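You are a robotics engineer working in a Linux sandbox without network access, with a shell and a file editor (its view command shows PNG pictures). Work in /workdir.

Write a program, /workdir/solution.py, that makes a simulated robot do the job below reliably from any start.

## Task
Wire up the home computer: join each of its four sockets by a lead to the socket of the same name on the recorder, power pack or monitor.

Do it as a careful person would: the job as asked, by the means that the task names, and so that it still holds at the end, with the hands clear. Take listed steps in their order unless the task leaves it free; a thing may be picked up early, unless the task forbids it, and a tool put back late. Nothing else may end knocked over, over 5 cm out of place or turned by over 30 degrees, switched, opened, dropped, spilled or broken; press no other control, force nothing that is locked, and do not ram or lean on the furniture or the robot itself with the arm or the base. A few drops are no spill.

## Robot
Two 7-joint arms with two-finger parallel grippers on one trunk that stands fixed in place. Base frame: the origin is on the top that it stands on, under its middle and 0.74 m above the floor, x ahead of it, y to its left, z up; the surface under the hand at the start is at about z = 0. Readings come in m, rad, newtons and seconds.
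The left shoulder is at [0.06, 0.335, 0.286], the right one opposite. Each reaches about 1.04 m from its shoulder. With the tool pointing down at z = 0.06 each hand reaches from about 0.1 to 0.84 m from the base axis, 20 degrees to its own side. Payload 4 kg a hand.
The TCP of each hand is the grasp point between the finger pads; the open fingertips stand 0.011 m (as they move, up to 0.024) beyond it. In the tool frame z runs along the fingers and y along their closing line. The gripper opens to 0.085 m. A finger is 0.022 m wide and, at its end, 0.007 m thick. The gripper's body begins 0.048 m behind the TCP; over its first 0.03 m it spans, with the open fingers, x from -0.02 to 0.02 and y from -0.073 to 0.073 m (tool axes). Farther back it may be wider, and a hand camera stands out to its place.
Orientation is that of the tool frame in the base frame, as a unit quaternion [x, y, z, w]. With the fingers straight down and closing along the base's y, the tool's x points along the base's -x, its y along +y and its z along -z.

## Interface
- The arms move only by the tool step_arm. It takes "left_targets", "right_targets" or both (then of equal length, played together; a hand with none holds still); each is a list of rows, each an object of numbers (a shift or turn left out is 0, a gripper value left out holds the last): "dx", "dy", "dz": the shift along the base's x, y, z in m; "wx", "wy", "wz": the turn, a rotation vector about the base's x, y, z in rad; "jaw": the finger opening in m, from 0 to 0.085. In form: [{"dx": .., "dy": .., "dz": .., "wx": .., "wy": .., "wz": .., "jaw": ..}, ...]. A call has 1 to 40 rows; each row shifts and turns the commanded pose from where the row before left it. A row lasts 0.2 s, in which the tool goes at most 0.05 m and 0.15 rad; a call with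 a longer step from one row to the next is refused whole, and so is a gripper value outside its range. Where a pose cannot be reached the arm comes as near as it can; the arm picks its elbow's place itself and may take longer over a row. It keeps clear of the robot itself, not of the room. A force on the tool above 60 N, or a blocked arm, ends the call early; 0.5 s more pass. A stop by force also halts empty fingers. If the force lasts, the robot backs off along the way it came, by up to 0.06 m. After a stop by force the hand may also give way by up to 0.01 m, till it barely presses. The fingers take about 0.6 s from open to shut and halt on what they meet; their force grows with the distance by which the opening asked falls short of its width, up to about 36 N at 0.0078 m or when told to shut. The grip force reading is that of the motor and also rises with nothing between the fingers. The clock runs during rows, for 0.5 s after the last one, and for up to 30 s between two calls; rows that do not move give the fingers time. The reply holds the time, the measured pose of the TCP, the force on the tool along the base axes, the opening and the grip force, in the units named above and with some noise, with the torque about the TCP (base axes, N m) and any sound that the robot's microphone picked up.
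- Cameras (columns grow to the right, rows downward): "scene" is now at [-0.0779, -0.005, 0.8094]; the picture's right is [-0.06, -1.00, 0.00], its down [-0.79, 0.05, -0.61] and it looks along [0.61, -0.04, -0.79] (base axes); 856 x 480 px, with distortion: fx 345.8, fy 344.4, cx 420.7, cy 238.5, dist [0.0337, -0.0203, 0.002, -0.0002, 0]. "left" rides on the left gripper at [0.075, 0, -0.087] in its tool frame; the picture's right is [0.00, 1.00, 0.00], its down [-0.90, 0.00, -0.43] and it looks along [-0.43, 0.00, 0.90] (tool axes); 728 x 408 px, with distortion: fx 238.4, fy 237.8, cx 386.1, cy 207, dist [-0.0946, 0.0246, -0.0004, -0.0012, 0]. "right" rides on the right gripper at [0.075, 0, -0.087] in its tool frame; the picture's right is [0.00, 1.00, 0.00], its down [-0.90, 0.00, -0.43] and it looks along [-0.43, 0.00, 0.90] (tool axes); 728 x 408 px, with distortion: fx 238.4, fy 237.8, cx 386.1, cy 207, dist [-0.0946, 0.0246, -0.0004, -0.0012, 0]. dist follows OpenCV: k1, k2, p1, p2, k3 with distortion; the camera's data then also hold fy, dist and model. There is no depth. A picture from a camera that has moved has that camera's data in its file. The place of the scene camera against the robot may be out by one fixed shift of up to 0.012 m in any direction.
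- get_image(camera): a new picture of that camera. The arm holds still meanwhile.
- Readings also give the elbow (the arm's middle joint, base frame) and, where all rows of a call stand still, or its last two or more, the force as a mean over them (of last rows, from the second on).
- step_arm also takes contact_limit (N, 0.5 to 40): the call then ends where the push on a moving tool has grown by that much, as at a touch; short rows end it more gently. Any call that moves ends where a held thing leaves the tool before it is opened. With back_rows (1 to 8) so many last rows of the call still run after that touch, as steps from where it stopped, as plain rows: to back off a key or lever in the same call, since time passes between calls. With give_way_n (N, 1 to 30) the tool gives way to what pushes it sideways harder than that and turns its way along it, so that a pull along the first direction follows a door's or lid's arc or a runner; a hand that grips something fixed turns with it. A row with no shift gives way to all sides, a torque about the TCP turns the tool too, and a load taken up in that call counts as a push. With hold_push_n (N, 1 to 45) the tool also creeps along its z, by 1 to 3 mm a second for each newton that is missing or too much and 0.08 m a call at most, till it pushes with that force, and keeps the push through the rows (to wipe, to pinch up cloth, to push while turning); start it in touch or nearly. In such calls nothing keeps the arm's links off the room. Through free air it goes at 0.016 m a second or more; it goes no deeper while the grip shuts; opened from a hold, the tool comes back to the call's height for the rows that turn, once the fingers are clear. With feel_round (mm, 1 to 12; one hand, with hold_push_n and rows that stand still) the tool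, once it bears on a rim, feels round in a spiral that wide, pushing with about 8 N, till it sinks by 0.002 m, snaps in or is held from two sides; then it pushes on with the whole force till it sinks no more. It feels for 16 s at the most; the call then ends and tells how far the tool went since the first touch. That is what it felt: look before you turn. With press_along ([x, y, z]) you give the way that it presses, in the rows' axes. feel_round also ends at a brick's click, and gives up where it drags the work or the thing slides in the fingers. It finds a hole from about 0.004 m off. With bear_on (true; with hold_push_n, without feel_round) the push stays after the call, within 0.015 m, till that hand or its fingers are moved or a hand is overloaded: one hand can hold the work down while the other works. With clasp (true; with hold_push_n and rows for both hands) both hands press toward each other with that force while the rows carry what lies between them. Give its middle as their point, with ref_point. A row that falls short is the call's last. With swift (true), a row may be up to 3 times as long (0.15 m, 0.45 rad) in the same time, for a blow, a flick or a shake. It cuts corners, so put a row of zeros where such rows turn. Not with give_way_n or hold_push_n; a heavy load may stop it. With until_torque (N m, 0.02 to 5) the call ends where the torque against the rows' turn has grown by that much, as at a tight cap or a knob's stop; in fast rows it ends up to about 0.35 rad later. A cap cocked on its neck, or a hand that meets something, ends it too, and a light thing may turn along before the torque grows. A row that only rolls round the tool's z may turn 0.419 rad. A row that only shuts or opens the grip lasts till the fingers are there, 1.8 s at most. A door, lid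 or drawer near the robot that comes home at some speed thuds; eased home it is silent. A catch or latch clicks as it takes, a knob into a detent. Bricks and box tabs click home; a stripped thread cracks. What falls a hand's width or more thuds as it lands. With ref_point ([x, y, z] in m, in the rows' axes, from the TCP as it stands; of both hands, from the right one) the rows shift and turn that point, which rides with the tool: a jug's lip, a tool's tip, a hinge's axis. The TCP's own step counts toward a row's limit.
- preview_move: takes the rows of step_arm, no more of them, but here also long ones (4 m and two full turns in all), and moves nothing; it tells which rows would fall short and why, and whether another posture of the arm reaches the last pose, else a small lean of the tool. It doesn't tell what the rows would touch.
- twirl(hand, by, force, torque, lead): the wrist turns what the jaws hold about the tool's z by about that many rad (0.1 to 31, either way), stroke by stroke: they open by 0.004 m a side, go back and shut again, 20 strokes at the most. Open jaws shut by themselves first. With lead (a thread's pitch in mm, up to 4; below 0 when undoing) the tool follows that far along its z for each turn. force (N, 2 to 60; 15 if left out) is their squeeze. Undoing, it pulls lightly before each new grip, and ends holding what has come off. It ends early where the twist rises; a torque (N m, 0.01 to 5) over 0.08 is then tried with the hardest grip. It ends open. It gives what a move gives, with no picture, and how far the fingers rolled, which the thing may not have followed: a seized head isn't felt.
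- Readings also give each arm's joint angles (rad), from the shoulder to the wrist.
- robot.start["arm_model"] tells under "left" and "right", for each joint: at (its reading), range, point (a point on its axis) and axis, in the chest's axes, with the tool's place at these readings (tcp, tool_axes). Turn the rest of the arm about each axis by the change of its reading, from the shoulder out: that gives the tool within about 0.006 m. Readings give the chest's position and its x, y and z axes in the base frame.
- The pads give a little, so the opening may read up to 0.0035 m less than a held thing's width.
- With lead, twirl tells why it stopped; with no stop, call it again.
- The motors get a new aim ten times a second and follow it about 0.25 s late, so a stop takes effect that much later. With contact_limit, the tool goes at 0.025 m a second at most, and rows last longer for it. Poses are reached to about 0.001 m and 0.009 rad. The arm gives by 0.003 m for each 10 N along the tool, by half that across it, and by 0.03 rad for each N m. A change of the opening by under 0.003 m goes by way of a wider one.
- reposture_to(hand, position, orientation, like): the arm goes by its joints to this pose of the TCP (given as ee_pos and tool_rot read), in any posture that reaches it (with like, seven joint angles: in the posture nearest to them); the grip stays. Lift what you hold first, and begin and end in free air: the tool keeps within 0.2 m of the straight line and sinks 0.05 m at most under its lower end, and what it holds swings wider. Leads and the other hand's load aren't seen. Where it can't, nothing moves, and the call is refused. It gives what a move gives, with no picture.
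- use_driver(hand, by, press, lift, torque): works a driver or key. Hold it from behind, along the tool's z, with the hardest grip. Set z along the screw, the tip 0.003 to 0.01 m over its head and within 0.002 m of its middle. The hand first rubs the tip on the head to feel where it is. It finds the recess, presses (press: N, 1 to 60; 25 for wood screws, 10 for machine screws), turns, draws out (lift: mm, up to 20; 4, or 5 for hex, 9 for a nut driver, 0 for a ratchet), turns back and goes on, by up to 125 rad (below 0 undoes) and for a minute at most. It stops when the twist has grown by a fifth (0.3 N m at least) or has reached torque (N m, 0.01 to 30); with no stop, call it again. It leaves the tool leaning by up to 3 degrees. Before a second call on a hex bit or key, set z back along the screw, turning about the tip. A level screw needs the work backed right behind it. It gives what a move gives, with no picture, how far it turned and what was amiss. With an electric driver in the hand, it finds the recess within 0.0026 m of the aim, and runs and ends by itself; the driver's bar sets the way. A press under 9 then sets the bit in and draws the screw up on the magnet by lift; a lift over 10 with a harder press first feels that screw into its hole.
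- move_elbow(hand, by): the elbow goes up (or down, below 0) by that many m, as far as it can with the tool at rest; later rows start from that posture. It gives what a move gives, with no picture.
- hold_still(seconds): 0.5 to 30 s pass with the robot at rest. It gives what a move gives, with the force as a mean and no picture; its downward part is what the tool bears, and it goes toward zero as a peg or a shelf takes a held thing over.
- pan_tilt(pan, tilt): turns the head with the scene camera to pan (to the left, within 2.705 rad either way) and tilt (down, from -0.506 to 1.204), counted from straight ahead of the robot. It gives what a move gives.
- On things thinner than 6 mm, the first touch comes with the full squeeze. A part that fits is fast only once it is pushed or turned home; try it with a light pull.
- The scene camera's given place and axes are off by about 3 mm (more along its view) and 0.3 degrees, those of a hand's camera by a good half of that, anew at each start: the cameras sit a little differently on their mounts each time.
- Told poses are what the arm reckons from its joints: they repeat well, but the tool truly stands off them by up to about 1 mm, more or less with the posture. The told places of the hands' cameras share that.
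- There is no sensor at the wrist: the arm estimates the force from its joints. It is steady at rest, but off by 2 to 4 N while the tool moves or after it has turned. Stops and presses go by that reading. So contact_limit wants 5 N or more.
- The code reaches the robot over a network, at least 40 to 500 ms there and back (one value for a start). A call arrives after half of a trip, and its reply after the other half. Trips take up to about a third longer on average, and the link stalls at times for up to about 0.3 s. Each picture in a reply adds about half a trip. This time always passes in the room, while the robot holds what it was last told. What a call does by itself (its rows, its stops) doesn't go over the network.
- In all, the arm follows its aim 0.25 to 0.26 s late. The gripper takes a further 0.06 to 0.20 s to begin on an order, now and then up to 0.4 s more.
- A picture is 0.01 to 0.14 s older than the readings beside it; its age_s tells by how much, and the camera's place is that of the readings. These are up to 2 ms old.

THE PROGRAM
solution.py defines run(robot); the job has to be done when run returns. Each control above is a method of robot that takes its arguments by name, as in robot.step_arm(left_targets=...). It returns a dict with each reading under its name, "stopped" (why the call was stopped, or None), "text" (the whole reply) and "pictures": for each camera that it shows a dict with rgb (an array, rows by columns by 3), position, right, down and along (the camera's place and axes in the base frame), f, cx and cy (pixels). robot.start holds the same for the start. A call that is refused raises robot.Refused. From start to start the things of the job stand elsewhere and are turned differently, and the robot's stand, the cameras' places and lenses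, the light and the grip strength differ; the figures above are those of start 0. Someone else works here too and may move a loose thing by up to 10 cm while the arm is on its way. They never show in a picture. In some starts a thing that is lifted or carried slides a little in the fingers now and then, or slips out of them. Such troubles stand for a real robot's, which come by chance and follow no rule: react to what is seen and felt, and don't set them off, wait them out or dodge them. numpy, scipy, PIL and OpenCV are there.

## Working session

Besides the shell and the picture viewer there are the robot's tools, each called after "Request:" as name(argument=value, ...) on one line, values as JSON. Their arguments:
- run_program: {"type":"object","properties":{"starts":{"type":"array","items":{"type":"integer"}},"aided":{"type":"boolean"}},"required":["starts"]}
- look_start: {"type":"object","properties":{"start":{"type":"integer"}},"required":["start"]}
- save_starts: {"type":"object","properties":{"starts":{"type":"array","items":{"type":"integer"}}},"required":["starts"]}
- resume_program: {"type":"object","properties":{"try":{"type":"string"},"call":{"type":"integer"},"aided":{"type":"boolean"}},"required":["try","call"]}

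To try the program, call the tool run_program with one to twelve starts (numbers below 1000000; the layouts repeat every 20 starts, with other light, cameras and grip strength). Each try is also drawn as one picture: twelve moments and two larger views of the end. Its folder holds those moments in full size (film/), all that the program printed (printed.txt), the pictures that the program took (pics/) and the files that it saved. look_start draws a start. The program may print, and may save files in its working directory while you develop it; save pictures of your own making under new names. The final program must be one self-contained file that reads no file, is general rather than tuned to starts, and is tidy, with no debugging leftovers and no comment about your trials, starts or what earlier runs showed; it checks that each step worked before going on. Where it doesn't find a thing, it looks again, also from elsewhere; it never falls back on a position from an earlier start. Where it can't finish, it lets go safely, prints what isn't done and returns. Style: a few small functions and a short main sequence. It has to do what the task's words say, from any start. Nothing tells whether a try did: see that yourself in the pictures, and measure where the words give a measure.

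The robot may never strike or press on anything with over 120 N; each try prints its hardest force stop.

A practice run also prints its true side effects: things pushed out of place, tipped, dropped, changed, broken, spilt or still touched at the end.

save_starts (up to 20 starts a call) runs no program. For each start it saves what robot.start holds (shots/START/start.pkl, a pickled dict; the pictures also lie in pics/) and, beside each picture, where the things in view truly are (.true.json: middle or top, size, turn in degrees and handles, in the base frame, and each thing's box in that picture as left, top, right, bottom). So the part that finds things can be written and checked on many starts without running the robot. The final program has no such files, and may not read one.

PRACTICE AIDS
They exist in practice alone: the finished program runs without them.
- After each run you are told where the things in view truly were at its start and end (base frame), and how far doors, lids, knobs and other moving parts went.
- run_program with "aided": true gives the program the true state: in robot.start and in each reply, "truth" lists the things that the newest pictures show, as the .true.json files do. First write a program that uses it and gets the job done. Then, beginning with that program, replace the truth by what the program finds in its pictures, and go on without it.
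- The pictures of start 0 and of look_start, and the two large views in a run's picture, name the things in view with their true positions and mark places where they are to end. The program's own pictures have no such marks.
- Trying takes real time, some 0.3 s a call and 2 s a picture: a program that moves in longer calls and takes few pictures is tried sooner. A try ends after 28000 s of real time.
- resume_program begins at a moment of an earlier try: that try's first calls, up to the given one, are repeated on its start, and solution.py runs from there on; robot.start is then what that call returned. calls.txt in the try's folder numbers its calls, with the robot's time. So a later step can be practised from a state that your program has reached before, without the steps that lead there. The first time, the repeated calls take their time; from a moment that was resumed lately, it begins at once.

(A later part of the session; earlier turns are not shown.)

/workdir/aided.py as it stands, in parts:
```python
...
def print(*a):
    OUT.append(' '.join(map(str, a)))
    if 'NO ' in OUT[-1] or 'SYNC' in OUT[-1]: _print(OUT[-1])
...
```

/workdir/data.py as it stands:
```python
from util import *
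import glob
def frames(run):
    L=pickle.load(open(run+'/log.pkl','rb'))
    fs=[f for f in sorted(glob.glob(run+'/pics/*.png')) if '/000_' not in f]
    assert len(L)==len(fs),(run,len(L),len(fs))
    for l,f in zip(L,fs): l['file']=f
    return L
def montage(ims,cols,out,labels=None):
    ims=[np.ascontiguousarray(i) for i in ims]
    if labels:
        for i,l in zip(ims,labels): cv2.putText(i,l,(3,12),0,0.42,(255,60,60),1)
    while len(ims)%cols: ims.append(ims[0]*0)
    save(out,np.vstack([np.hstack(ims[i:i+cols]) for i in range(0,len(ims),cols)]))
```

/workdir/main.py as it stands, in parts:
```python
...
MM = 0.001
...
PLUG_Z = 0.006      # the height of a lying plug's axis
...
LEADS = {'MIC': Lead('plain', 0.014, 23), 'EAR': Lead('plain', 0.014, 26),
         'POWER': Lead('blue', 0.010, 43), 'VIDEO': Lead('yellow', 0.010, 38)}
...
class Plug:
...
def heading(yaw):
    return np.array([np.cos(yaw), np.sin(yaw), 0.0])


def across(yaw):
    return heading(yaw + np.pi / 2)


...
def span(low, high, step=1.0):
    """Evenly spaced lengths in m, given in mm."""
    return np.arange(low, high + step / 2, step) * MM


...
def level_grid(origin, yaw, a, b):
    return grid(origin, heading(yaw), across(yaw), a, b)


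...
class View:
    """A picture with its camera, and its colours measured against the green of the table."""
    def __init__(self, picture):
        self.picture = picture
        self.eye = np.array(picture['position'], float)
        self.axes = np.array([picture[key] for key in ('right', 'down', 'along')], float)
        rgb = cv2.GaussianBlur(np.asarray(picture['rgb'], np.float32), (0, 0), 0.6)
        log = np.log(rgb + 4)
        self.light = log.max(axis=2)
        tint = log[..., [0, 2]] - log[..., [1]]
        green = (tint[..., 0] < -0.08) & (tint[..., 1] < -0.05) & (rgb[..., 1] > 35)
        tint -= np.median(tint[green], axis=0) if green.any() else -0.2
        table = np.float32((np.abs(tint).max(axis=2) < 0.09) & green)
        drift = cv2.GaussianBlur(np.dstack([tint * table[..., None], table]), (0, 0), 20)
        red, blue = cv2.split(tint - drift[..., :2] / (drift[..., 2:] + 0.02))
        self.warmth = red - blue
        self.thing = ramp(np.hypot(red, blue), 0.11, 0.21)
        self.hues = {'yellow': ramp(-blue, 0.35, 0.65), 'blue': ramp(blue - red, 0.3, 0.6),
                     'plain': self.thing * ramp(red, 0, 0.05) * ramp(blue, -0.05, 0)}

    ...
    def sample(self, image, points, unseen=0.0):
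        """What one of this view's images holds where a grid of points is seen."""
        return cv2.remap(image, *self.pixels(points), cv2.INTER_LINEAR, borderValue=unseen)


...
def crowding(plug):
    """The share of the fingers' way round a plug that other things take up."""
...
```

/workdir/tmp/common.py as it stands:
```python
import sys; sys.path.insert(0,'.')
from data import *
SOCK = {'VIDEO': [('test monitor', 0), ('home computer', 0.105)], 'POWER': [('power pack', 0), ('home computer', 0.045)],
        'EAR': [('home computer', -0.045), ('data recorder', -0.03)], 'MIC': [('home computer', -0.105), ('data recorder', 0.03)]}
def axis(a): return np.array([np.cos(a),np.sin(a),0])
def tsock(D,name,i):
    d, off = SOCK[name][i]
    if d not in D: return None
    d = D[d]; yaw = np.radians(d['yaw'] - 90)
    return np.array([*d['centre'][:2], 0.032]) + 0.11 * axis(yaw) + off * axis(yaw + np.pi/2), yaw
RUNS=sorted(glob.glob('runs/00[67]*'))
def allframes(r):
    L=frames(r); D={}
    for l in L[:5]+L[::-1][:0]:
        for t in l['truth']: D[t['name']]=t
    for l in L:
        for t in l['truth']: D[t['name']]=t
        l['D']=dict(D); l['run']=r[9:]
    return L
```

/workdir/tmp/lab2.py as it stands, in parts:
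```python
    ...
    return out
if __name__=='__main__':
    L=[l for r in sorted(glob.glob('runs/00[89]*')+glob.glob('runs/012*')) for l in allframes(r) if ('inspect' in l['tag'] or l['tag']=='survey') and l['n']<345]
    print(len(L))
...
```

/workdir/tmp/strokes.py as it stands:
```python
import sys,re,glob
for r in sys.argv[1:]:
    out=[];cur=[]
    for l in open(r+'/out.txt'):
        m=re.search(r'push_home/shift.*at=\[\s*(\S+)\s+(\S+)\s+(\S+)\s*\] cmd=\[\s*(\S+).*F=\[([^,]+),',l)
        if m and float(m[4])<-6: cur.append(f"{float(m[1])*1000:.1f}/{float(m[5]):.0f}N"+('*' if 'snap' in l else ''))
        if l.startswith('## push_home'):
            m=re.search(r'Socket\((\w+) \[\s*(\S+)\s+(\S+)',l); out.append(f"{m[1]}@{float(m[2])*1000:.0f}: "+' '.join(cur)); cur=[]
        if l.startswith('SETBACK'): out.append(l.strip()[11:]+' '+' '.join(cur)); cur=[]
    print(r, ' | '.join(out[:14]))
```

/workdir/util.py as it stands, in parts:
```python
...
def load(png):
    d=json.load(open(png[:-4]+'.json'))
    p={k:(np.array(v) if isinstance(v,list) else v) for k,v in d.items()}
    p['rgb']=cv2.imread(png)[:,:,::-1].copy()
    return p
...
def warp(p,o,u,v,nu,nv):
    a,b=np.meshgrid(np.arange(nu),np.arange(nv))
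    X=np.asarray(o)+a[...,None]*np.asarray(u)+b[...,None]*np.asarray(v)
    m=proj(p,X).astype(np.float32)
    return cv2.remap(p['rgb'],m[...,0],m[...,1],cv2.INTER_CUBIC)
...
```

```bash
cd /workdir; n=$(grep -n "SETBACK" runs/013_start8/out.txt | head -1 | cut -d: -f1); sed -n "$((n-42)),$((n+16))p" runs/013_start8/out.txt | cut -c1-185; python3 - <<'E'
from data import *
L=frames('runs/013_start8'); last={}
for l in L:
    for t in l['truth']:
        if t['name'] in('data recorder','home computer') and (t['centre'],t['yaw'])!=last.get(t['name']) and l['n']<330: last[t['name']]=(t['centre'],t['yaw']); print(l['n'],l['tag'],l['file'],t['name'],last[t['name']],t['tilt'])
E
```

```text
## inspect Socket(VIDEO [0.451 0.007] 1.0 F)
216 r loose_plugs/travel     t=340.4 at=[ 0.6119 -0.2616  0.2204] cmd=[  99.7 -268.8  120.5] short=[-0.4  0.1 -0.4] F=[1.6, 0.4, -0.4] w=0.0852   
217 picture right work/loose_plugs 
218 l loose_plugs/travel     t=343.7 at=[0.6123 0.0605 0.2193] cmd=[ 112.1 -269.5  -60.6] short=[ 0.1 -0.3  0.6] F=[1.1, 0.9, 0.8] w=0.0852   
219 picture left work/loose_plugs 
## loose_plugs [Plug(VIDEO [0.514 0.282] yaw=10 fit=0.74 crowd=0.111), Plug(MIC [ 0.6205 -0.3475] yaw=60 fit=0.68 crowd=0.003 pale=0.080)]
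## next_job [Plug(MIC [ 0.6205 -0.3475] yaw=60 fit=0.68 crowd=0.003 pale=0.080), Socket(MIC [ 0.453 -0.317] 0.0 open)]
220 l park/travel            t=346.6 at=[0.5002 0.3303 0.2814] cmd=[-112.3  269.5   60.7] short=[-0.2 -0.3 -1.4] F=[1.1, 1.3, 0.2] w=0.0852   
221 r inspect/travel         t=348.4 at=[ 0.5126 -0.3169  0.0997] cmd=[ -98.9  -55.4 -120.4] short=[0.5 0.3 0.2] F=[1.5, -0.5, 1.0] w=0.0852   
222 picture right work/inspect 
## inspect Socket(MIC [ 0.452 -0.317] -0.5 open)
223 r hover/travel           t=351.4 at=[ 0.6214 -0.3468  0.0857] cmd=[108.4 -29.7 -13.7] short=[-0.4  0.2  0.3] F=[0.5, -0.2, -1.0] w=0.0504   
224 picture right work/hover 
## hover Plug(MIC [ 0.6235 -0.3475] yaw=66 fit=0.78 crowd=0.000 pale=0.082)
225 r grip/travel            t=352.7 at=[ 0.6242 -0.3459  0.0765] cmd=[ 2.5  0.2 -9.7] short=[-0.3 -0.7 -0.5] F=[0.3, -1.7, 2.5] w=0.0224   
226 r grip/travel            t=354.9 at=[ 0.6241 -0.347   0.0261] cmd=[ -0.3  -0.7 -50.5] short=[-0.2  0.4 -0.1] F=[0.9, -1.8, 1.0] w=0.0224   
227 r grip/set_jaw           t=356.2 at=[ 0.6242 -0.3471  0.0263] cmd=[0 0 0] short=[-0.1  0.1 -0.2] F=[-0.1, -2.0, 1.7] w=0.012   
## grip True
228 r carry/travel           t=366.2 at=[ 0.505  -0.3169  0.0517] cmd=[-119.2   29.6   26. ] short=[-0.  -0.6  0.6] F=[0.4, 2.8, 1.5] w=0.0116   
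229 picture right plug_in/line_up 
## held_sideways 0.0013499999999999597
230 r line_up/shift          t=367.7 at=[ 0.4911 -0.3187  0.0534] cmd=[-14.8  -1.5   0.6] short=[-0.9  0.3 -1.1] F=[1.1, 1.8, -0.5] w=0.0116   
231 r push_home/shift        t=368.7 at=[ 0.4882 -0.3183  0.0529] cmd=[-2.5  0.   0. ] short=[ 0.4 -0.4  0.5] F=[1.3, 2.3, -1.3] w=0.0116   
232 r push_home/shift        t=369.7 at=[ 0.4855 -0.3191  0.053 ] cmd=[-2.5  0.   0. ] short=[ 0.2  0.8 -0.1] F=[1.1, 3.1, -0.2] w=0.0116   
233 r push_home/shift        t=370.8 at=[ 0.4838 -0.3189  0.0528] cmd=[-2.5  0.   0. ] short=[-0.8 -0.2  0.2] F=[2.6, 3.0, -0.8] w=0.0116   
234 r push_home/shift        t=371.8 at=[ 0.4808 -0.3185  0.0526] cmd=[-2.5  0.   0. ] short=[ 0.5 -0.4  0.2] F=[1.8, 3.2, 0.9] w=0.0116   
235 r push_home/shift        t=372.8 at=[ 0.4788 -0.3183  0.0523] cmd=[-2.5  0.   0. ] short=[-0.5 -0.2  0.3] F=[0.2, 2.8, -0.7] w=0.0116   
236 r push_home/shift        t=373.8 at=[ 0.4765 -0.319   0.0525] cmd=[-2.5  0.   0. ] short=[-0.2  0.7 -0.2] F=[0.5, 2.2, -1.3] w=0.0116   
237 r push_home/shift        t=374.8 at=[ 0.4738 -0.3186  0.0533] cmd=[-2.5  0.   0. ] short=[ 0.2 -0.4 -0.8] F=[-0.3, 1.9, -1.7] w=0.0116   
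238 r push_home/shift        t=375.8 at=[ 0.4716 -0.3183  0.0529] cmd=[-2.5  0.   0. ] short=[-0.3 -0.3  0.4] F=[3.3, 1.8, -0.8] w=0.0116   
239 r push_home/shift        t=376.8 at=[ 0.4706 -0.3181  0.0532] cmd=[-2.5  0.   0. ] short=[-1.5 -0.2 -0.3] F=[5.5, 3.1, -1.5] w=0.0116   
240 r push_home/shift        t=377.9 at=[ 0.4701 -0.318   0.0532] cmd=[-2.5  0.   0. ] short=[-2.  -0.1  0. ] F=[7.4, 3.0, -0.6] w=0.0116   
241 r push_home/shift        t=378.7 at=[ 0.4674 -0.317   0.0536] cmd=[-10.    0.1   0. ] short=[-7.3 -0.9 -0.4] F=[18.5, 4.3, -5.3] w=0.0116   
242 r push_home/shift        t=379.9 at=[ 0.469  -0.3174  0.0529] cmd=[11.3 -0.1  0. ] short=[9.7 0.3 0.7] F=[2.4, 2.4, -0.1] w=0.0116   
243 r push_home/shift        t=380.7 at=[ 0.4673 -0.3171  0.0536] cmd=[-12.4   0.1   0. ] short=[-10.7  -0.2  -0.7] F=[19.4, 5.2, -5.6] w=0.0116   
244 r push_home/shift        t=382.1 at=[ 0.4686 -0.3172  0.0531] cmd=[12.3 -0.1  0. ] short=[11.  -0.   0.5] F=[2.9, 3.3, -1.1] w=0.0116   
245 r push_home/shift        t=382.9 at=[ 0.4673 -0.3171  0.0536] cmd=[-12.7   0.1   0. ] short=[-11.4   0.   -0.5] F=[18.7, 2.5, -6.7] w=0.0116   
246 r push_home/shift        t=384.3 at=[ 0.4689 -0.3173  0.0527] cmd=[12.7 -0.1  0. ] short=[11.1  0.1  0.9] F=[0.5, 2.2, -1.7] w=0.0116   
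247 r push_home/shift        t=385.1 at=[ 0.4675 -0.317   0.0535] cmd=[-12.4   0.1   0. ] short=[-11.   -0.2  -0.8] F=[18.5, 3.7, -6.6] w=0.0116   
248 r push_home/shift        t=386.6 at=[ 0.4689 -0.3174  0.0525] cmd=[12.6 -0.1  0. ] short=[11.2  0.3  1. ] F=[1.8, 3.0, 0.0] w=0.012   
249 r push_home/shift        t=387.4 at=[ 0.4674 -0.317   0.0535] cmd=[-12.6   0.1   0. ] short=[-11.1  -0.3  -1. ] F=[20.2, 4.1, -4.9] w=0.012   
250 r push_home/shift        t=388.8 at=[ 0.4687 -0.3173  0.0531] cmd=[12.5 -0.1  0. ] short=[11.2  0.2  0.4] F=[4.0, 4.1, -0.5] w=0.012   
SETBACK in push_home the plug has not gone home in the MIC socket
251 r plug_in/shift          t=391.0 at=[ 0.504  -0.3184  0.0522] cmd=[36.3 -0.3  0. ] short=[1.  0.8 0.9] F=[-0.2, 2.8, 0.0] w=0.012   
252 r carry/travel           t=401.1 at=[ 0.6246 -0.3467  0.0282] cmd=[120.2 -28.7 -23.9] short=[-0.4 -0.4  0.1] F=[0.4, -2.0, 1.1] w=0.012   
253 r let_go/set_jaw         t=402.1 at=[ 0.6247 -0.3467  0.0284] cmd=[0 0 0] short=[-0.1  0.  -0.2] F=[0.4, -2.5, 0.7] w=0.0216   
254 r let_go/shift           t=403.5 at=[ 0.6245 -0.3475  0.0881] cmd=[ 0.3  0.  60. ] short=[0.5 0.8 0.3] F=[-0.3, -1.8, -2.8] w=0.022   
255 r straighten_up/shift    t=405.5 at=[ 0.6235 -0.3449  0.349 ] cmd=[  0.    0.  271.9] short=[ 1.  -2.6 11. ] F=[-5.3, 1.6, -18.5] w=0.0224   
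256 r recover/straighten_up  t=409.6 at=[ 0.5008 -0.2996  0.3561] cmd=[0 0 0] short=[122.7 -45.3  -7.1] F=[4.5, 0.8, -12.2] w=0.0216   [0.047, 0.312, -0.033, 1.323, 0.014, 1.508, -0.075
257 l straighten_up/shift    t=410.6 at=[0.5007 0.3304 0.36  ] cmd=[ 0.   0.  78.6] short=[-0.4 -0.2 -0.2] F=[0.9, 0.1, 0.5] w=0.0852   
258 l recover/straighten_up  t=412.4 at=[0.5002 0.3004 0.3604] cmd=[0 0 0] short=[ 0.5 30.  -0.4] F=[0.0, -0.2, 1.7] w=0.0852   [0.052, 0.311, -0.017, 1.314, 0.007, 1.52, -0.07]
259 l survey/travel          t=414.8 at=[0.5394 0.28   0.1395] cmd=[  39.8  -20.4 -220.4] short=[0.6 0.  0.5] F=[0.3, 0.8, 1.5] w=0.0852   
260 picture left survey 
261 l survey/travel          t=419.1 at=[0.5389 0.081  0.1405] cmd=[  -0.8 -199.5    0.5] short=[-0.3 -0.5 -0.5] F=[0.5, 0.6, 3.1] w=0.0852   
262 picture left survey 
263 l park/travel            t=423.2 at=[0.4999 0.3298 0.2793] cmd=[-38.9 249.  139.5] short=[0.1 0.2 0.7] F=[-0.1, 1.2, 1.7] w=0.0852   
264 r survey/travel          t=426.1 at=[ 0.5395 -0.0903  0.1438] cmd=[  39.2  209.6 -216.1] short=[ 0.  -0.2 -3.4] F=[-0.1, -1.1, -0.3] w=0.0852   
265 picture right survey 
266 r survey/travel          t=430.2 at=[ 0.5397 -0.2706  0.1401] cmd=[   0.5 -179.7   -3.8] short=[ 0.3  0.6 -0.1] F=[0.3, -1.0, -0.4] w=0.0852   
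6 survey runs/013_start8/pics/008_left.png data recorder ([0.358, -0.349, 0.033], 91.0) 0
8 survey runs/013_start8/pics/011_left.png home computer ([0.345, -0.102, 0.032], 90.0) 0
45 plug_in/inspect runs/013_start8/pics/056_right.png data recorder ([0.346, -0.347, 0.033], 90.0) 0
104 plug_in/inspect runs/013_start8/pics/125_right.png home computer ([0.344, -0.102, 0.032], 90.0) 0
180 work/loose_plugs runs/013_start8/pics/210_right.png home computer ([0.348, -0.1, 0.032], 91.0) 0
215 plug_in/inspect runs/013_start8/pics/248_right.png home computer ([0.347, -0.1, 0.032], 91.0) 0
260 survey runs/013_start8/pics/297_left.png data recorder ([0.444, -0.373, 0.104], 127.0) 48
260 survey runs/013_start8/pics/297_left.png home computer ([0.409, -0.147, 0.055], 80.0) 13
265 survey runs/013_start8/pics/302_right.png home computer ([0.419, -0.148, 0.032], 80.0) 0
265 survey runs/013_start8/pics/302_right.png data recorder ([0.442, -0.325, 0.081], 169.0) 28
289 survey runs/013_start8/pics/328_right.png data recorder ([0.443, -0.327, 0.081], 168.0) 27
311 survey runs/013_start8/pics/352_right.png data recorder ([0.442, -0.33, 0.079], 167.0) 26
313 survey runs/013_start8/pics/354_right.png data recorder ([0.445, -0.335, 0.078], 165.0) 24
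```

View /workdir/runs/013_start8/film.png

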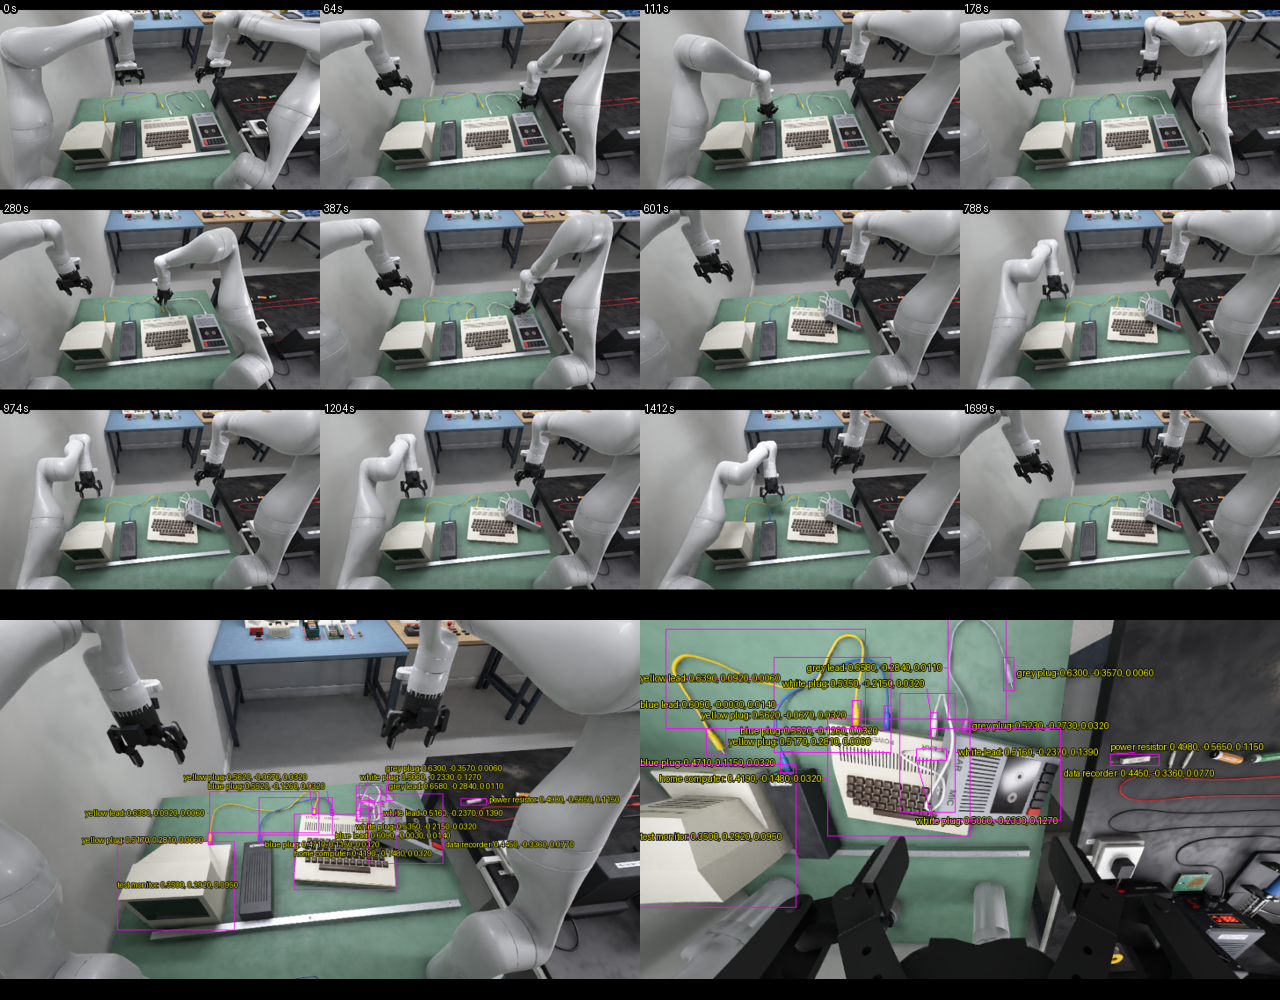

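```bash
cd /workdir && ls runs/013_start8/film; python3 - <<'E'
from data import *
L=frames('runs/013_start8')
S=[l for l in L if l['n'] in (217,224,229,260,262,265)]
for l in S[:3]: print(l['n'],[(t['name'],t['centre'],t.get('yaw'),t.get('tilt')) for t in l['truth'] if 'grey plug' in t['name'] or 'recorder' in t['name']])
montage([load(l['file'])['rgb'] for l in S],2,'tmp/a.png',[f"{l['n']} {l['tag']}" for l in S])
E
grep -E "^## (next_job|hover|grip F|free_spot)" runs/013_start8/out.txt | cut -c1-160; python3 tmp/strokes.py runs/013* | cut -c1-400
```

```text
00_0s.png
01_64s.png
02_111s.png
03_178s.png
04_280s.png
05_387s.png
06_601s.png
07_788s.png
08_974s.png
09_1204s.png
10_1412s.png
11_1699s.png
217 [('grey plug', [0.474, -0.203, 0.032], 92.0, 90), ('grey plug', [0.63, -0.335, 0.006], 150.0, 90), ('data recorder', [0.346, -0.347, 0.033], 90.0, 0)]
224 [('grey plug', [0.474, -0.203, 0.032], 92.0, 90), ('grey plug', [0.63, -0.335, 0.006], 150.0, 90), ('data recorder', [0.346, -0.347, 0.033], 90.0, 0)]
229 [('grey plug', [0.474, -0.203, 0.032], 91.0, 90), ('grey plug', [0.518, -0.318, 0.032], 89.0, 90), ('data recorder', [0.346, -0.347, 0.033], 90.0, 0)]
## next_job [Plug(EAR [ 0.5575 -0.392 ] yaw=10 fit=0.91 crowd=0.000 pale=0.292), Socket(EAR [ 0.464 -0.376] 0.0 open)]
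## hover Plug(EAR [ 0.5585 -0.393 ] yaw=10 fit=0.90 crowd=0.000 pale=0.303)
## next_job [Plug(POWER [0.653  0.1775] yaw=-10 fit=0.81 crowd=0.007), Socket(POWER [0.454 0.116] 0.0 open)]
## hover Plug(POWER [0.653  0.1755] yaw=-4 fit=0.92 crowd=0.000)
## next_job [Plug(MIC [ 0.5645 -0.215 ] yaw=30 fit=0.73 crowd=0.000 pale=0.106), Socket(MIC [ 0.45  -0.206] 0.0 open)]
## hover Plug(MIC [ 0.5635 -0.218 ] yaw=34 fit=0.88 crowd=0.000 pale=0.121)
## next_job [Plug(EAR [ 0.5185 -0.156 ] yaw=10 fit=0.87 crowd=0.000 pale=0.379), Socket(EAR [ 0.45  -0.145] 0.0 open)]
## hover Plug(EAR [ 0.5205 -0.156 ] yaw=8 fit=0.95 crowd=0.000 pale=0.382)
## next_job [Plug(POWER [ 0.6065 -0.075 ] yaw=0 fit=0.88 crowd=0.003), Socket(POWER [ 0.456 -0.057] 0.0 open)]
## hover Plug(POWER [ 0.6015 -0.075 ] yaw=-4 fit=0.91 crowd=0.000)
## next_job [Plug(VIDEO [ 0.5485 -0.134 ] yaw=20 fit=0.83 crowd=0.021), Socket(VIDEO [0.449 0.005] 0.0 open)]
## hover Plug(VIDEO [ 0.5425 -0.136 ] yaw=18 fit=0.95 crowd=0.067)
## grip False
## free_spot [ 0.5525 -0.108   0.006 ]
## next_job [Plug(MIC [ 0.6245 -0.337 ] yaw=60 fit=0.76 crowd=0.011 pale=0.244), Socket(MIC [ 0.463 -0.316] 0.0 open)]
## hover Plug(EAR [ 0.6265 -0.339 ] yaw=62 fit=0.78 crowd=0.011 pale=0.262)
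## next_job [Plug(VIDEO [ 0.5475 -0.109 ] yaw=10 fit=0.78 crowd=0.026), Socket(VIDEO [0.45  0.003] 0.0 open)]
## hover Plug(VIDEO [ 0.5435 -0.11  ] yaw=8 fit=0.93 crowd=0.001)
## next_job [Plug(MIC [ 0.6205 -0.3475] yaw=60 fit=0.68 crowd=0.003 pale=0.080), Socket(MIC [ 0.453 -0.317] 0.0 open)]
## hover Plug(MIC [ 0.6235 -0.3475] yaw=66 fit=0.78 crowd=0.000 pale=0.082)
runs/013_start10 MIC@406: 422.6/9N* | EAR@409: 422.2/9N* | POWER@434: 450.2/8N* | EAR@405: 422.1/8N | MIC@405: 418.3/15N* | VIDEO@409: 425.9/12N* | POWER@405: 420.2/12N* | VIDEO@404: 419.5/12N*
runs/013_start12 EAR@415: 431.5/9N 423.5/10N* | MIC@408: 426.6/11N 422.3/13N* | EAR@415: 428.8/13N* | POWER@406: 420.5/13N* | POWER@410: 425.1/12N* | MIC@416: 430.3/8N* | VIDEO@411: 426.7/13N* | VIDEO@406: 421.0/14N*
runs/013_start15 EAR@408: 422.3/12N* | POWER@410: 425.9/10N* | MIC@407: 421.6/14N* | MIC@408: 421.2/14N* | EAR@407: 420.6/15N* | POWER@402: 415.5/10N* | VIDEO@402: 417.9/12N* | VIDEO@416: 431.7/9N*
runs/013_start16 MIC@407: 422.1/14N* | EAR@406: 419.7/13N* | POWER@408: 422.3/12N* | EAR@419: 432.1/12N* | MIC@423: 439.7/9N 433.1/10N* | POWER@412: 426.0/12N* | VIDEO@408: 423.2/11N* | VIDEO@419: 433.5/15N*
runs/013_start17 MIC@408: 421.3/17N* | EAR@408: 421.1/14N* | POWER@413: 430.2/10N* | MIC@425: 439.2/12N* | EAR@424: 437.5/12N* | VIDEO@417: 433.8/10N 425.0/8N* | POWER@409: 426.0/11N | VIDEO@413: 430.6/14N*
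runs/013_start18 EAR@370: 384.1/9N* | MIC@365: 382.6/7N 374.0/7N* | MIC@355: 369.7/17N* | EAR@355: 368.9/13N* | POWER@373: 386.8/12N* | VIDEO@367: 383.0/14N* | POWER@355: 369.8/10N* | VIDEO@355: 370.3/16N*
runs/013_start19 MIC@405: 421.6/12N* | EAR@404: 419.0/14N* | POWER@432: 443.7/7N* | POWER@419: 433.9/11N* | MIC@414: 431.7/11N 422.5/11N* | VIDEO@416: 428.4/8N 421.7/12N* | EAR@404: 418.0/16N* | VIDEO@415: 430.2/15N*
runs/013_start8 EAR@465: 480.2/6N 469.6/6N* | POWER@455: 469.8/13N* | MIC@451: 464.8/15N* | EAR@450: 466.9/13N* | POWER@451: 466.8/12N* | VIDEO@452: 467.9/13N* | push_home the plug has not gone home in the MIC socket 467.4/18N 467.3/19N 467.3/19N 467.5/18N 467.4/20N | survey not all sockets are seen  | survey not all sockets are seen  | survey not all sockets are seen  | survey not all sockets are
```

View /workdir/tmp/a.png

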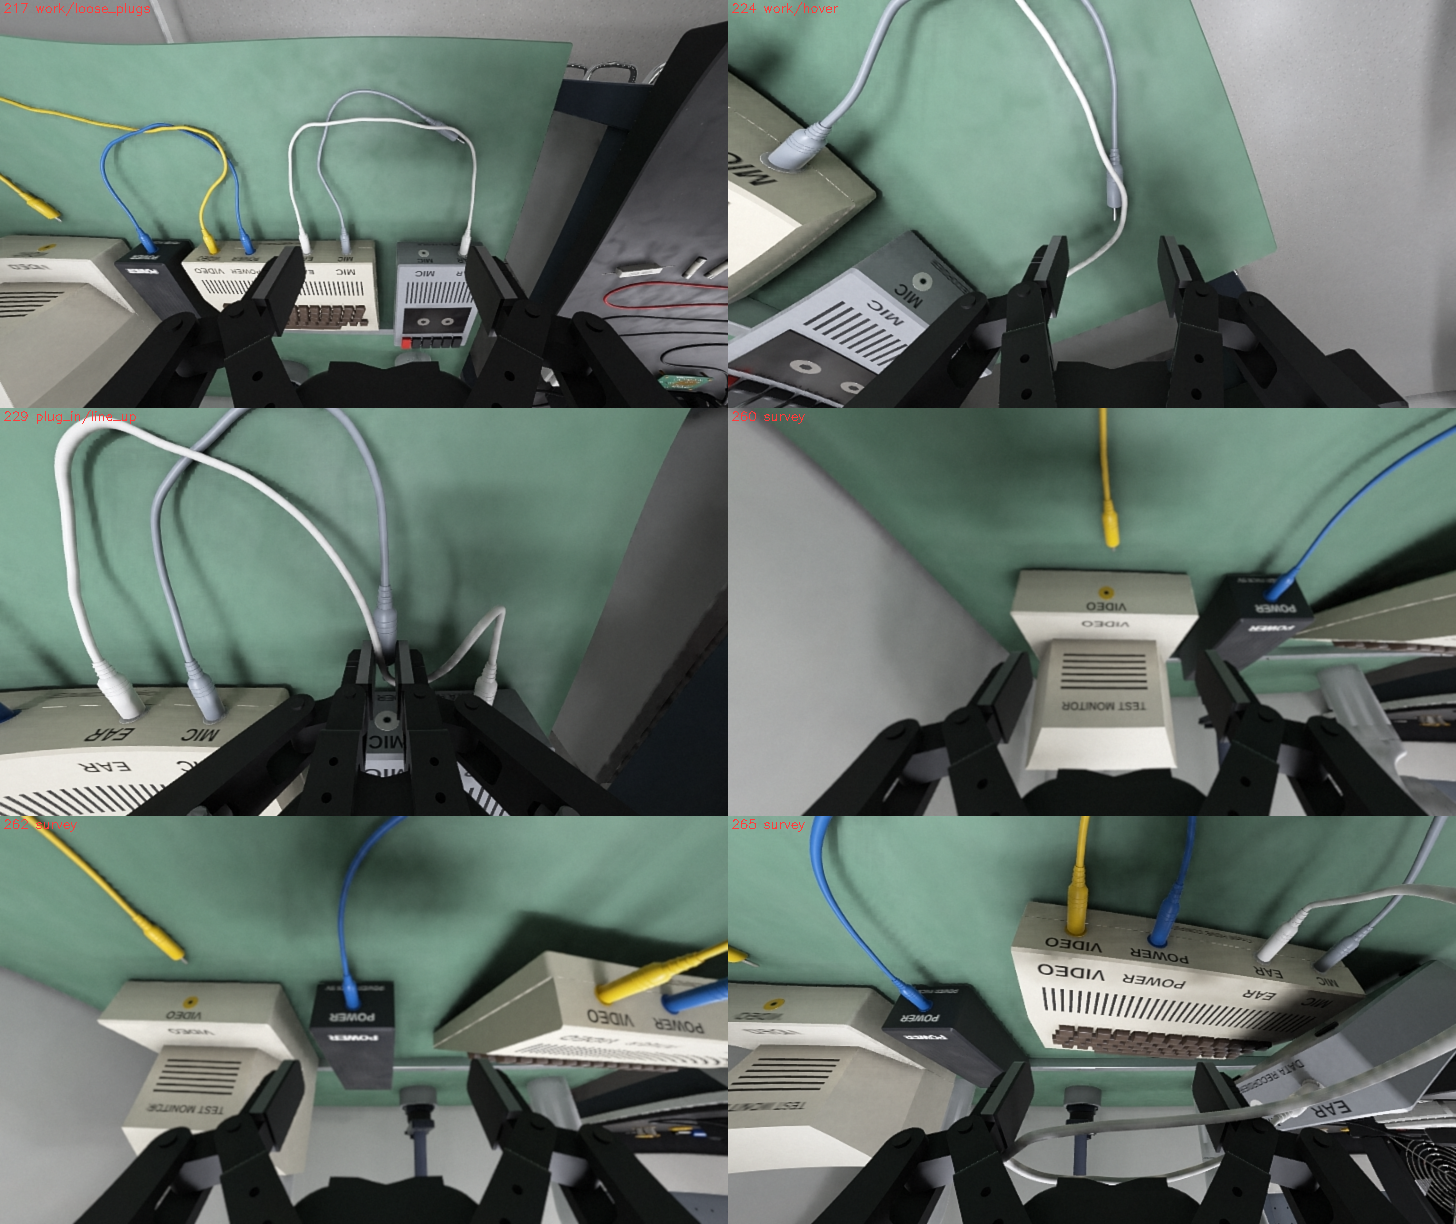

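```bash
cd /workdir && cat > tmp/crowd.py <<'E'
import sys; sys.path.insert(0,'/workdir'); sys.path.insert(0,'/workdir/tmp')
from common import *
from main import *
import re
from multiprocessing import Pool
def crowd2(plug):
    along, side = span(-34, 30), span(-18, 18)
    outline = np.interp(along, np.array([-21, -19, 17, 23]) * MM, np.array([4.5, 8, 8, 6]) * MM)
    things = plug.view.sample(plug.view.thing, level_grid(plug.at, plug.yaw, along, side))
    return (things * (np.abs(side) > outline[:, None])).sum()
def jobs():
    for r in sorted(glob.glob('runs/00[89]*')+glob.glob('runs/01[2-9]*')):
        L={l['n']:l for l in frames(r)}; lines=open(r+'/out.txt').read().split('\n')
        for i,l in enumerate(lines):
            m=re.match(r'## hover Plug\((\w+) \[\s*(\S+)\s+(\S+)\s*\] yaw=(\S+) fit=(\S+)',l)
            if m and m[1] in LEADS:
                n=int(lines[i-1].split()[0]); g=[x for x in lines[i:i+6] if 'set_jaw' in x]
                yield r[5:],n,L[n]['file'],m[1],float(m[2]),float(m[3]),float(m[4]),float(m[5]),(re.search(r'w=(\S+)',g[0])[1] if g else '-')
def one(j):
    r,n,f,name,x,y,yaw,fit,w=j
    p=load(f); v=View(p); q=Plug(LEADS[name].hue,np.array([x,y,PLUG_Z]),np.radians(yaw),fit,v,name)
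    im=warp(p,q.at+0.05*heading(q.yaw)+0.03*across(q.yaw),-0.0004*across(q.yaw),-0.0004*heading(q.yaw),150,240)
    return dict(r=r,n=n,name=name,fit=fit,c1=crowding(q),c2=crowd2(q),im=im,w=w)
if __name__=='__main__':
    with Pool(2) as P: R=P.map(one,list(jobs()))
    R.sort(key=lambda r:-r['c2']); print(len(R),np.percentile([r['c2'] for r in R],[50,75,85,90,95]))
    ims=[]
    for r in R[:44]:
        im=np.ascontiguousarray(r['im']); cv2.putText(im,f"{r['c2']:.0f} {r['c1']:.3f} f{r['fit']}",(2,232),0,0.42,(255,0,0),1); ims.append(im)
    montage(ims,11,'tmp/a.png',[f"{r['r'][:3]}/{r['r'][9:]} {r['n']} {r['w']}" for r in R[:44]])
E
OMP_NUM_THREADS=1 python3 tmp/crowd.py; grep -n "" runs/013_start8/calls.txt | sed -n '284,298p' | cut -c1-200
```

```text
185 [ 0.0046  1.3728  3.3694  5.7813 56.3715]
284:284 463.7 s get_image
285:285 469.1 s step_arm
286:286 471.7 s step_arm
287:287 471.8 s get_image
288:288 476.6 s step_arm
289:289 476.7 s get_image
290:290 480.3 s step_arm
291:291 480.4 s get_image
292:292 485.0 s step_arm
293:293 485.1 s get_image
294:294 488.5 s step_arm
295:295 491.3 s step_arm
296:296 491.4 s get_image
297:297 496.5 s step_arm
298:298 496.6 s get_image
```

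View /workdir/tmp/a.png

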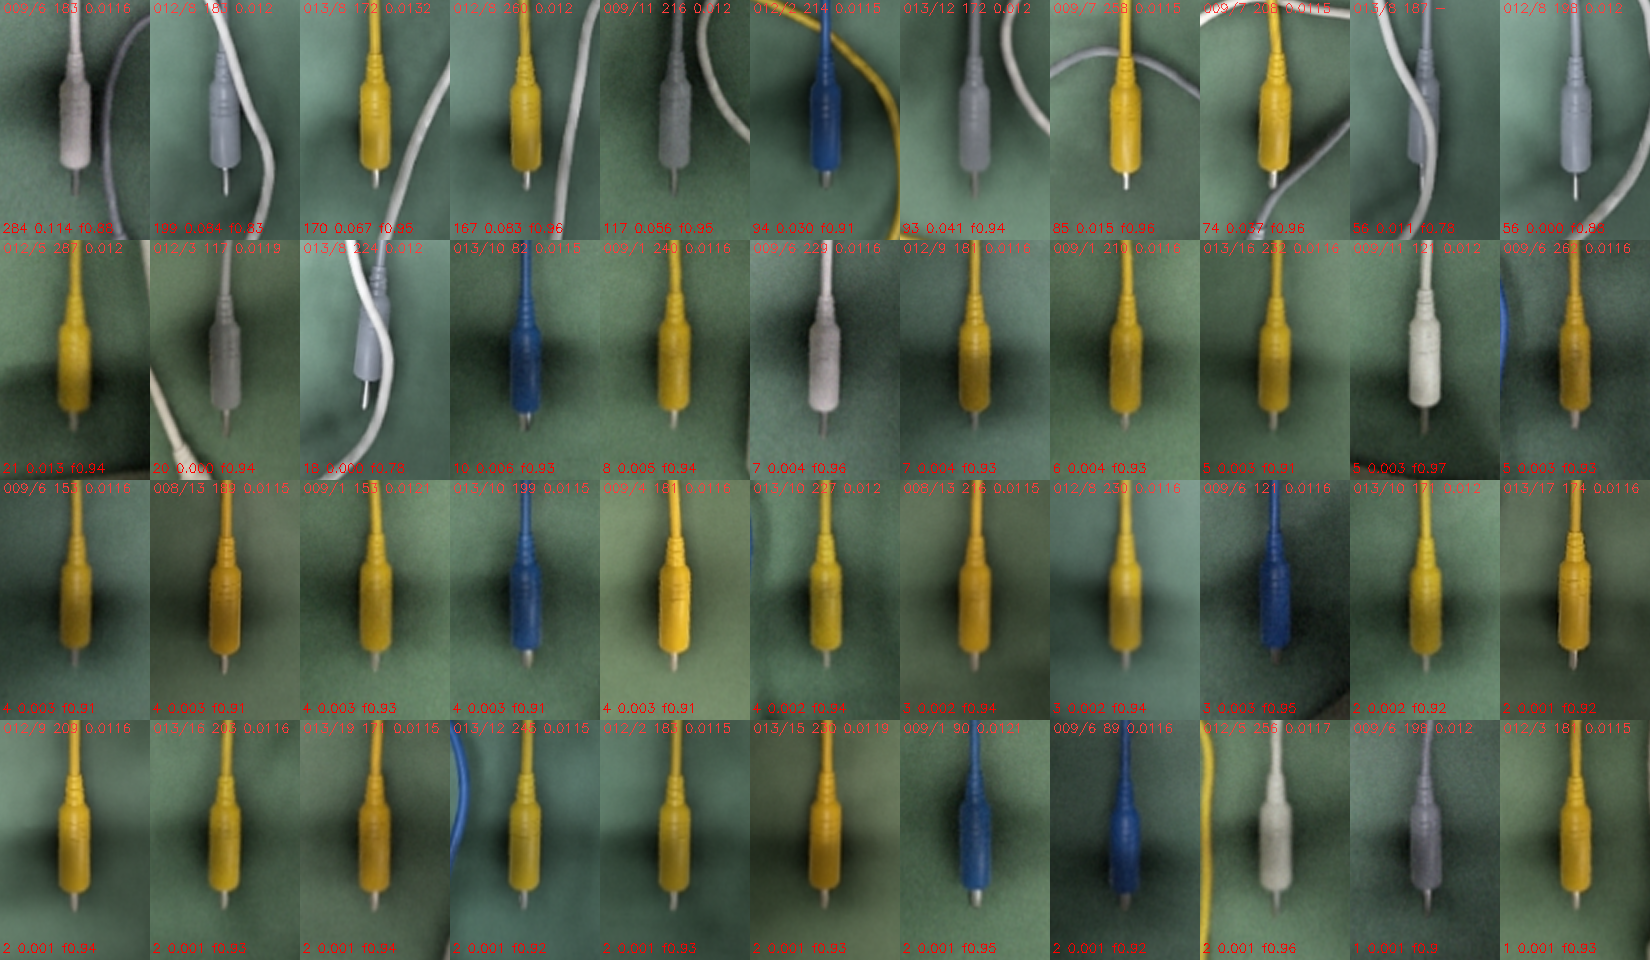

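```bash
cd /workdir && python3 - <<'E'
s=open('tmp/crowd.py').read()
i,j=s.index('def crowd2'),s.index('def jobs')
s=s[:i]+'''def slender(view, points, image):
    disc = cv2.getStructuringElement(cv2.MORPH_ELLIPSE, (31, 31))
    broad = cv2.morphologyEx(view.sample(view.thing, points, unseen=1.0), cv2.MORPH_OPEN, disc)
    return view.sample(image, points) - cv2.dilate(broad, np.ones((5, 5), np.uint8))
def crowd2(plug):
    points = level_grid(plug.at, plug.yaw, span(-74, 74), span(-45, 45))
    widths = slender(plug.view, points, plug.view.thing)[30:-30, 30:-30].clip(0).sum(axis=1)
    own = np.interp(np.arange(-44, 45), [-36, -33, -22, -19, 16, 20, 32], [1, 6, 7, 16, 16, 11, 7.5])
    return (widths - own).clip(0).sum()
'''+s[j:]
open('tmp/crowd.py','w').write(s)
E
OMP_NUM_THREADS=1 python3 tmp/crowd.py
```

```text
185 [ 0.      0.6586  3.9356  8.7497 59.4908]
```

View /workdir/tmp/a.png

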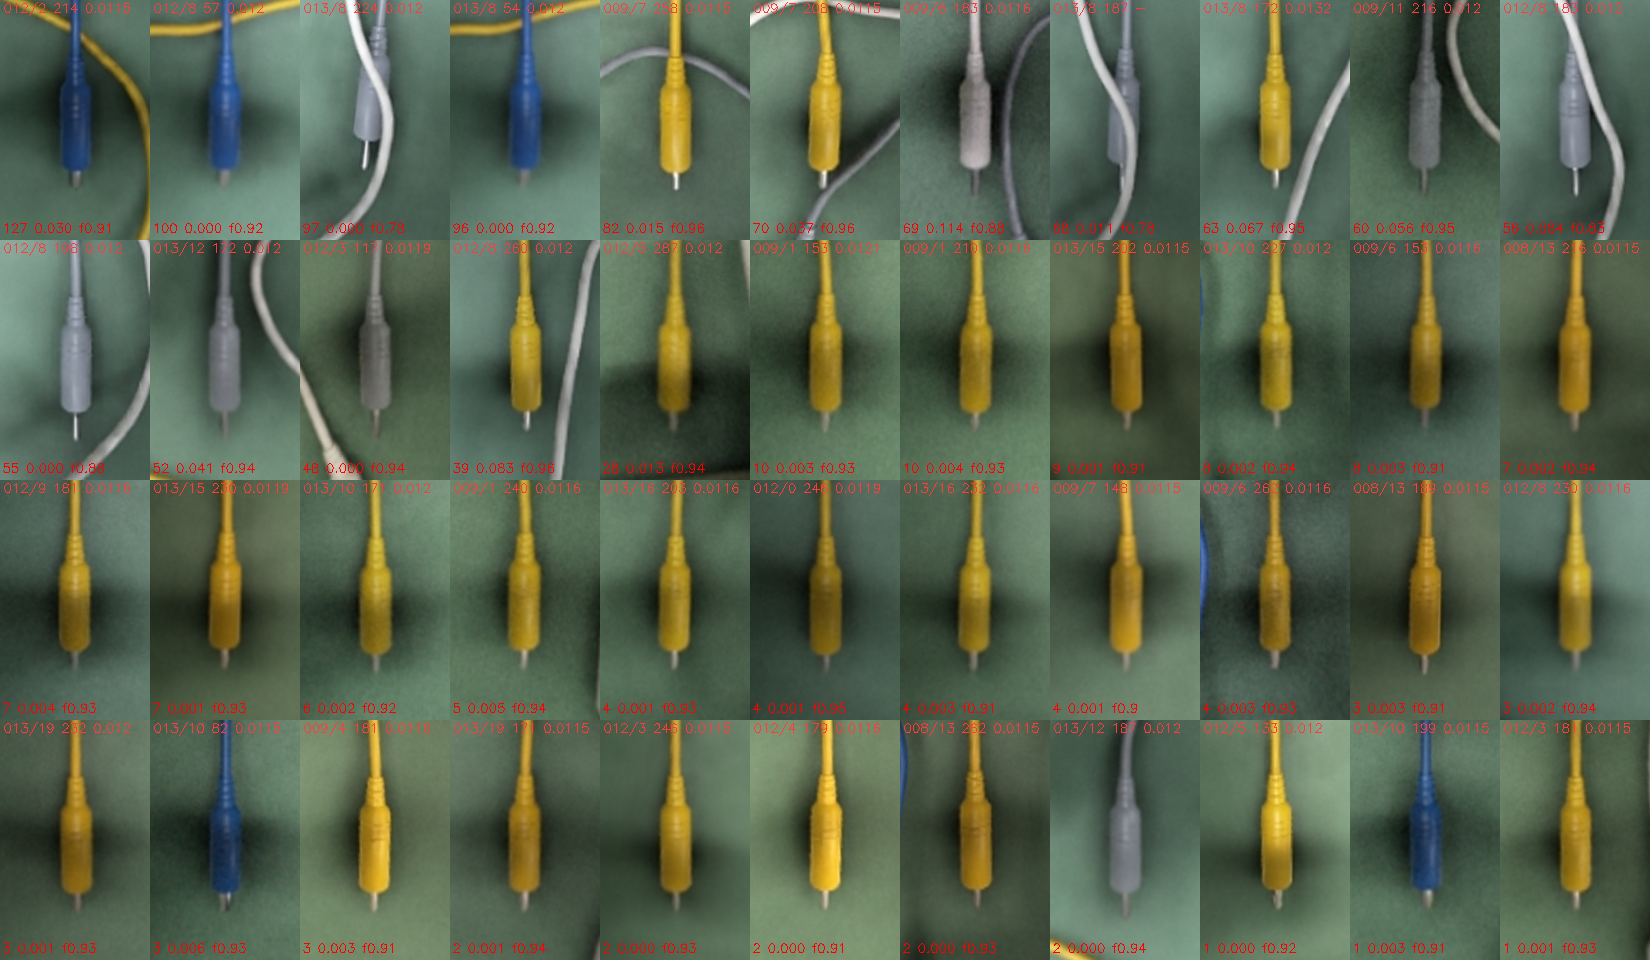

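```bash
cd /workdir && cat > tmp/crowd3.py <<'E'
from crowd import *
def crowd3(plug):
    points = level_grid(plug.at, plug.yaw, span(-74, 62), span(-46, 46))
    widths = slender(plug.view, points, plug.view.thing)[30:-30, 30:-30].clip(0).sum(axis=1)
    own = np.interp(np.arange(-44, 33), [-36, -33, -22, -19, 16, 20, 32], [1, 6, 7, 16, 16, 11, 7.5])
    return (widths - own).clip(0).sum()
def jobs2():
    for r in sorted(glob.glob('runs/00[89]*')+glob.glob('runs/01[2-9]*')):
        F=frames(r); L={l['n']:l for l in F}; lines=open(r+'/out.txt').read().split('\n'); far=None
        for i,l in enumerate(lines):
            m=re.match(r'## (hover |next_job \[)Plug\((\w+) \[\s*(\S+)\s+(\S+)\s*\] yaw=(\S+) fit=(\S+)',l)
            if not m or m[2] not in LEADS: continue
            d=(m[2],float(m[3]),float(m[4]),float(m[5]))
            if m[1][0]=='n': far=d
            else:
                n=int(lines[i-1].split()[0]); O=[f['file'] for f in F if f['n']<n and 'loose' in f['tag']][-2:]
                yield r[5:],n,L[n]['file'],d,O,far
def mk(f,d): return Plug(LEADS[d[0]].hue,np.array([d[1],d[2],PLUG_Z]),np.radians(d[3]),1,View(load(f)),d[0])
def one2(j):
    r,n,f,d,O,far=j
    o=min(O,key=lambda f:abs(json.load(open(f[:-4]+'.json'))['position'][1]-far[2]))
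    a,b=mk(f,d),mk(o,far)
    return r,n,d[0],round(crowd3(a)),round(crowd3(b)),round(float(crowding(b)),3)
if __name__=='__main__':
    with Pool(2) as P: R=P.map(one2,list(jobs2()))
    R.sort(key=lambda r:-r[3])
    for r in R[:18]: print(r)
    for name in LEADS: print(name,np.percentile([r[4] for r in R if r[2]==name and r[3]<12],[50,75,90,100]),np.percentile([r[5] for r in R if r[2]==name and r[3]<12],[50,75,90,100]))
E
cd tmp && sed -i 's#^from crowd import#import sys; sys.path.insert(0,"/workdir/tmp")\nfrom crowd import#' crowd3.py && cd .. && OMP_NUM_THREADS=1 python3 tmp/crowd3.py; sed -n '250,258p' runs/013_start8/calls.txt; head -3 runs/013_start8/calls.txt
```

```text
('009_start7', 258, 'VIDEO', 89, 137, 0.032)
('009_start6', 183, 'EAR', 83, 21, 0.088)
('009_start7', 208, 'VIDEO', 76, 104, 0.045)
('013_start8', 224, 'MIC', 76, 78, 0.003)
('013_start8', 172, 'VIDEO', 75, 195, 0.089)
('012_start2', 214, 'POWER', 73, 103, 0.04)
('013_start8', 187, 'EAR', 68, 81, 0.011)
('012_start8', 183, 'MIC', 62, 78, 0.08)
('012_start3', 117, 'MIC', 58, 61, 0.0)
('012_start8', 198, 'MIC', 56, 67, 0.001)
('012_start8', 260, 'VIDEO', 55, 254, 0.104)
('009_start11', 216, 'MIC', 44, 17, 0.054)
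('012_start5', 287, 'VIDEO', 30, 96, 0.114)
('013_start12', 172, 'MIC', 30, 1, 0.031)
('009_start1', 153, 'VIDEO', 11, 182, 0.065)
('009_start1', 210, 'VIDEO', 10, 112, 0.032)
('013_start15', 202, 'VIDEO', 9, 93, 0.023)
('009_start6', 153, 'VIDEO', 8, 143, 0.047)
MIC [ 0.  0.  0. 11.] [0. 0. 0. 0.]
EAR [0. 0. 0. 8.] [0.     0.001  0.0027 0.016 ]
POWER [ 14.   36.5  55.8 376. ] [0.007  0.0105 0.0204 0.255 ]
VIDEO [129.  174.5 218.4 306. ] [0.0545 0.0755 0.119  0.172 ]
250 388.8 s step_arm
251 391.0 s step_arm
252 401.1 s step_arm
253 402.1 s step_arm
254 403.5 s step_arm
255 405.5 s step_arm
256 409.6 s reposture_to
257 410.6 s step_arm
258 412.4 s reposture_to
1 1.5 s step_arm
2 10.0 s reposture_to
3 11.1 s step_arm
```

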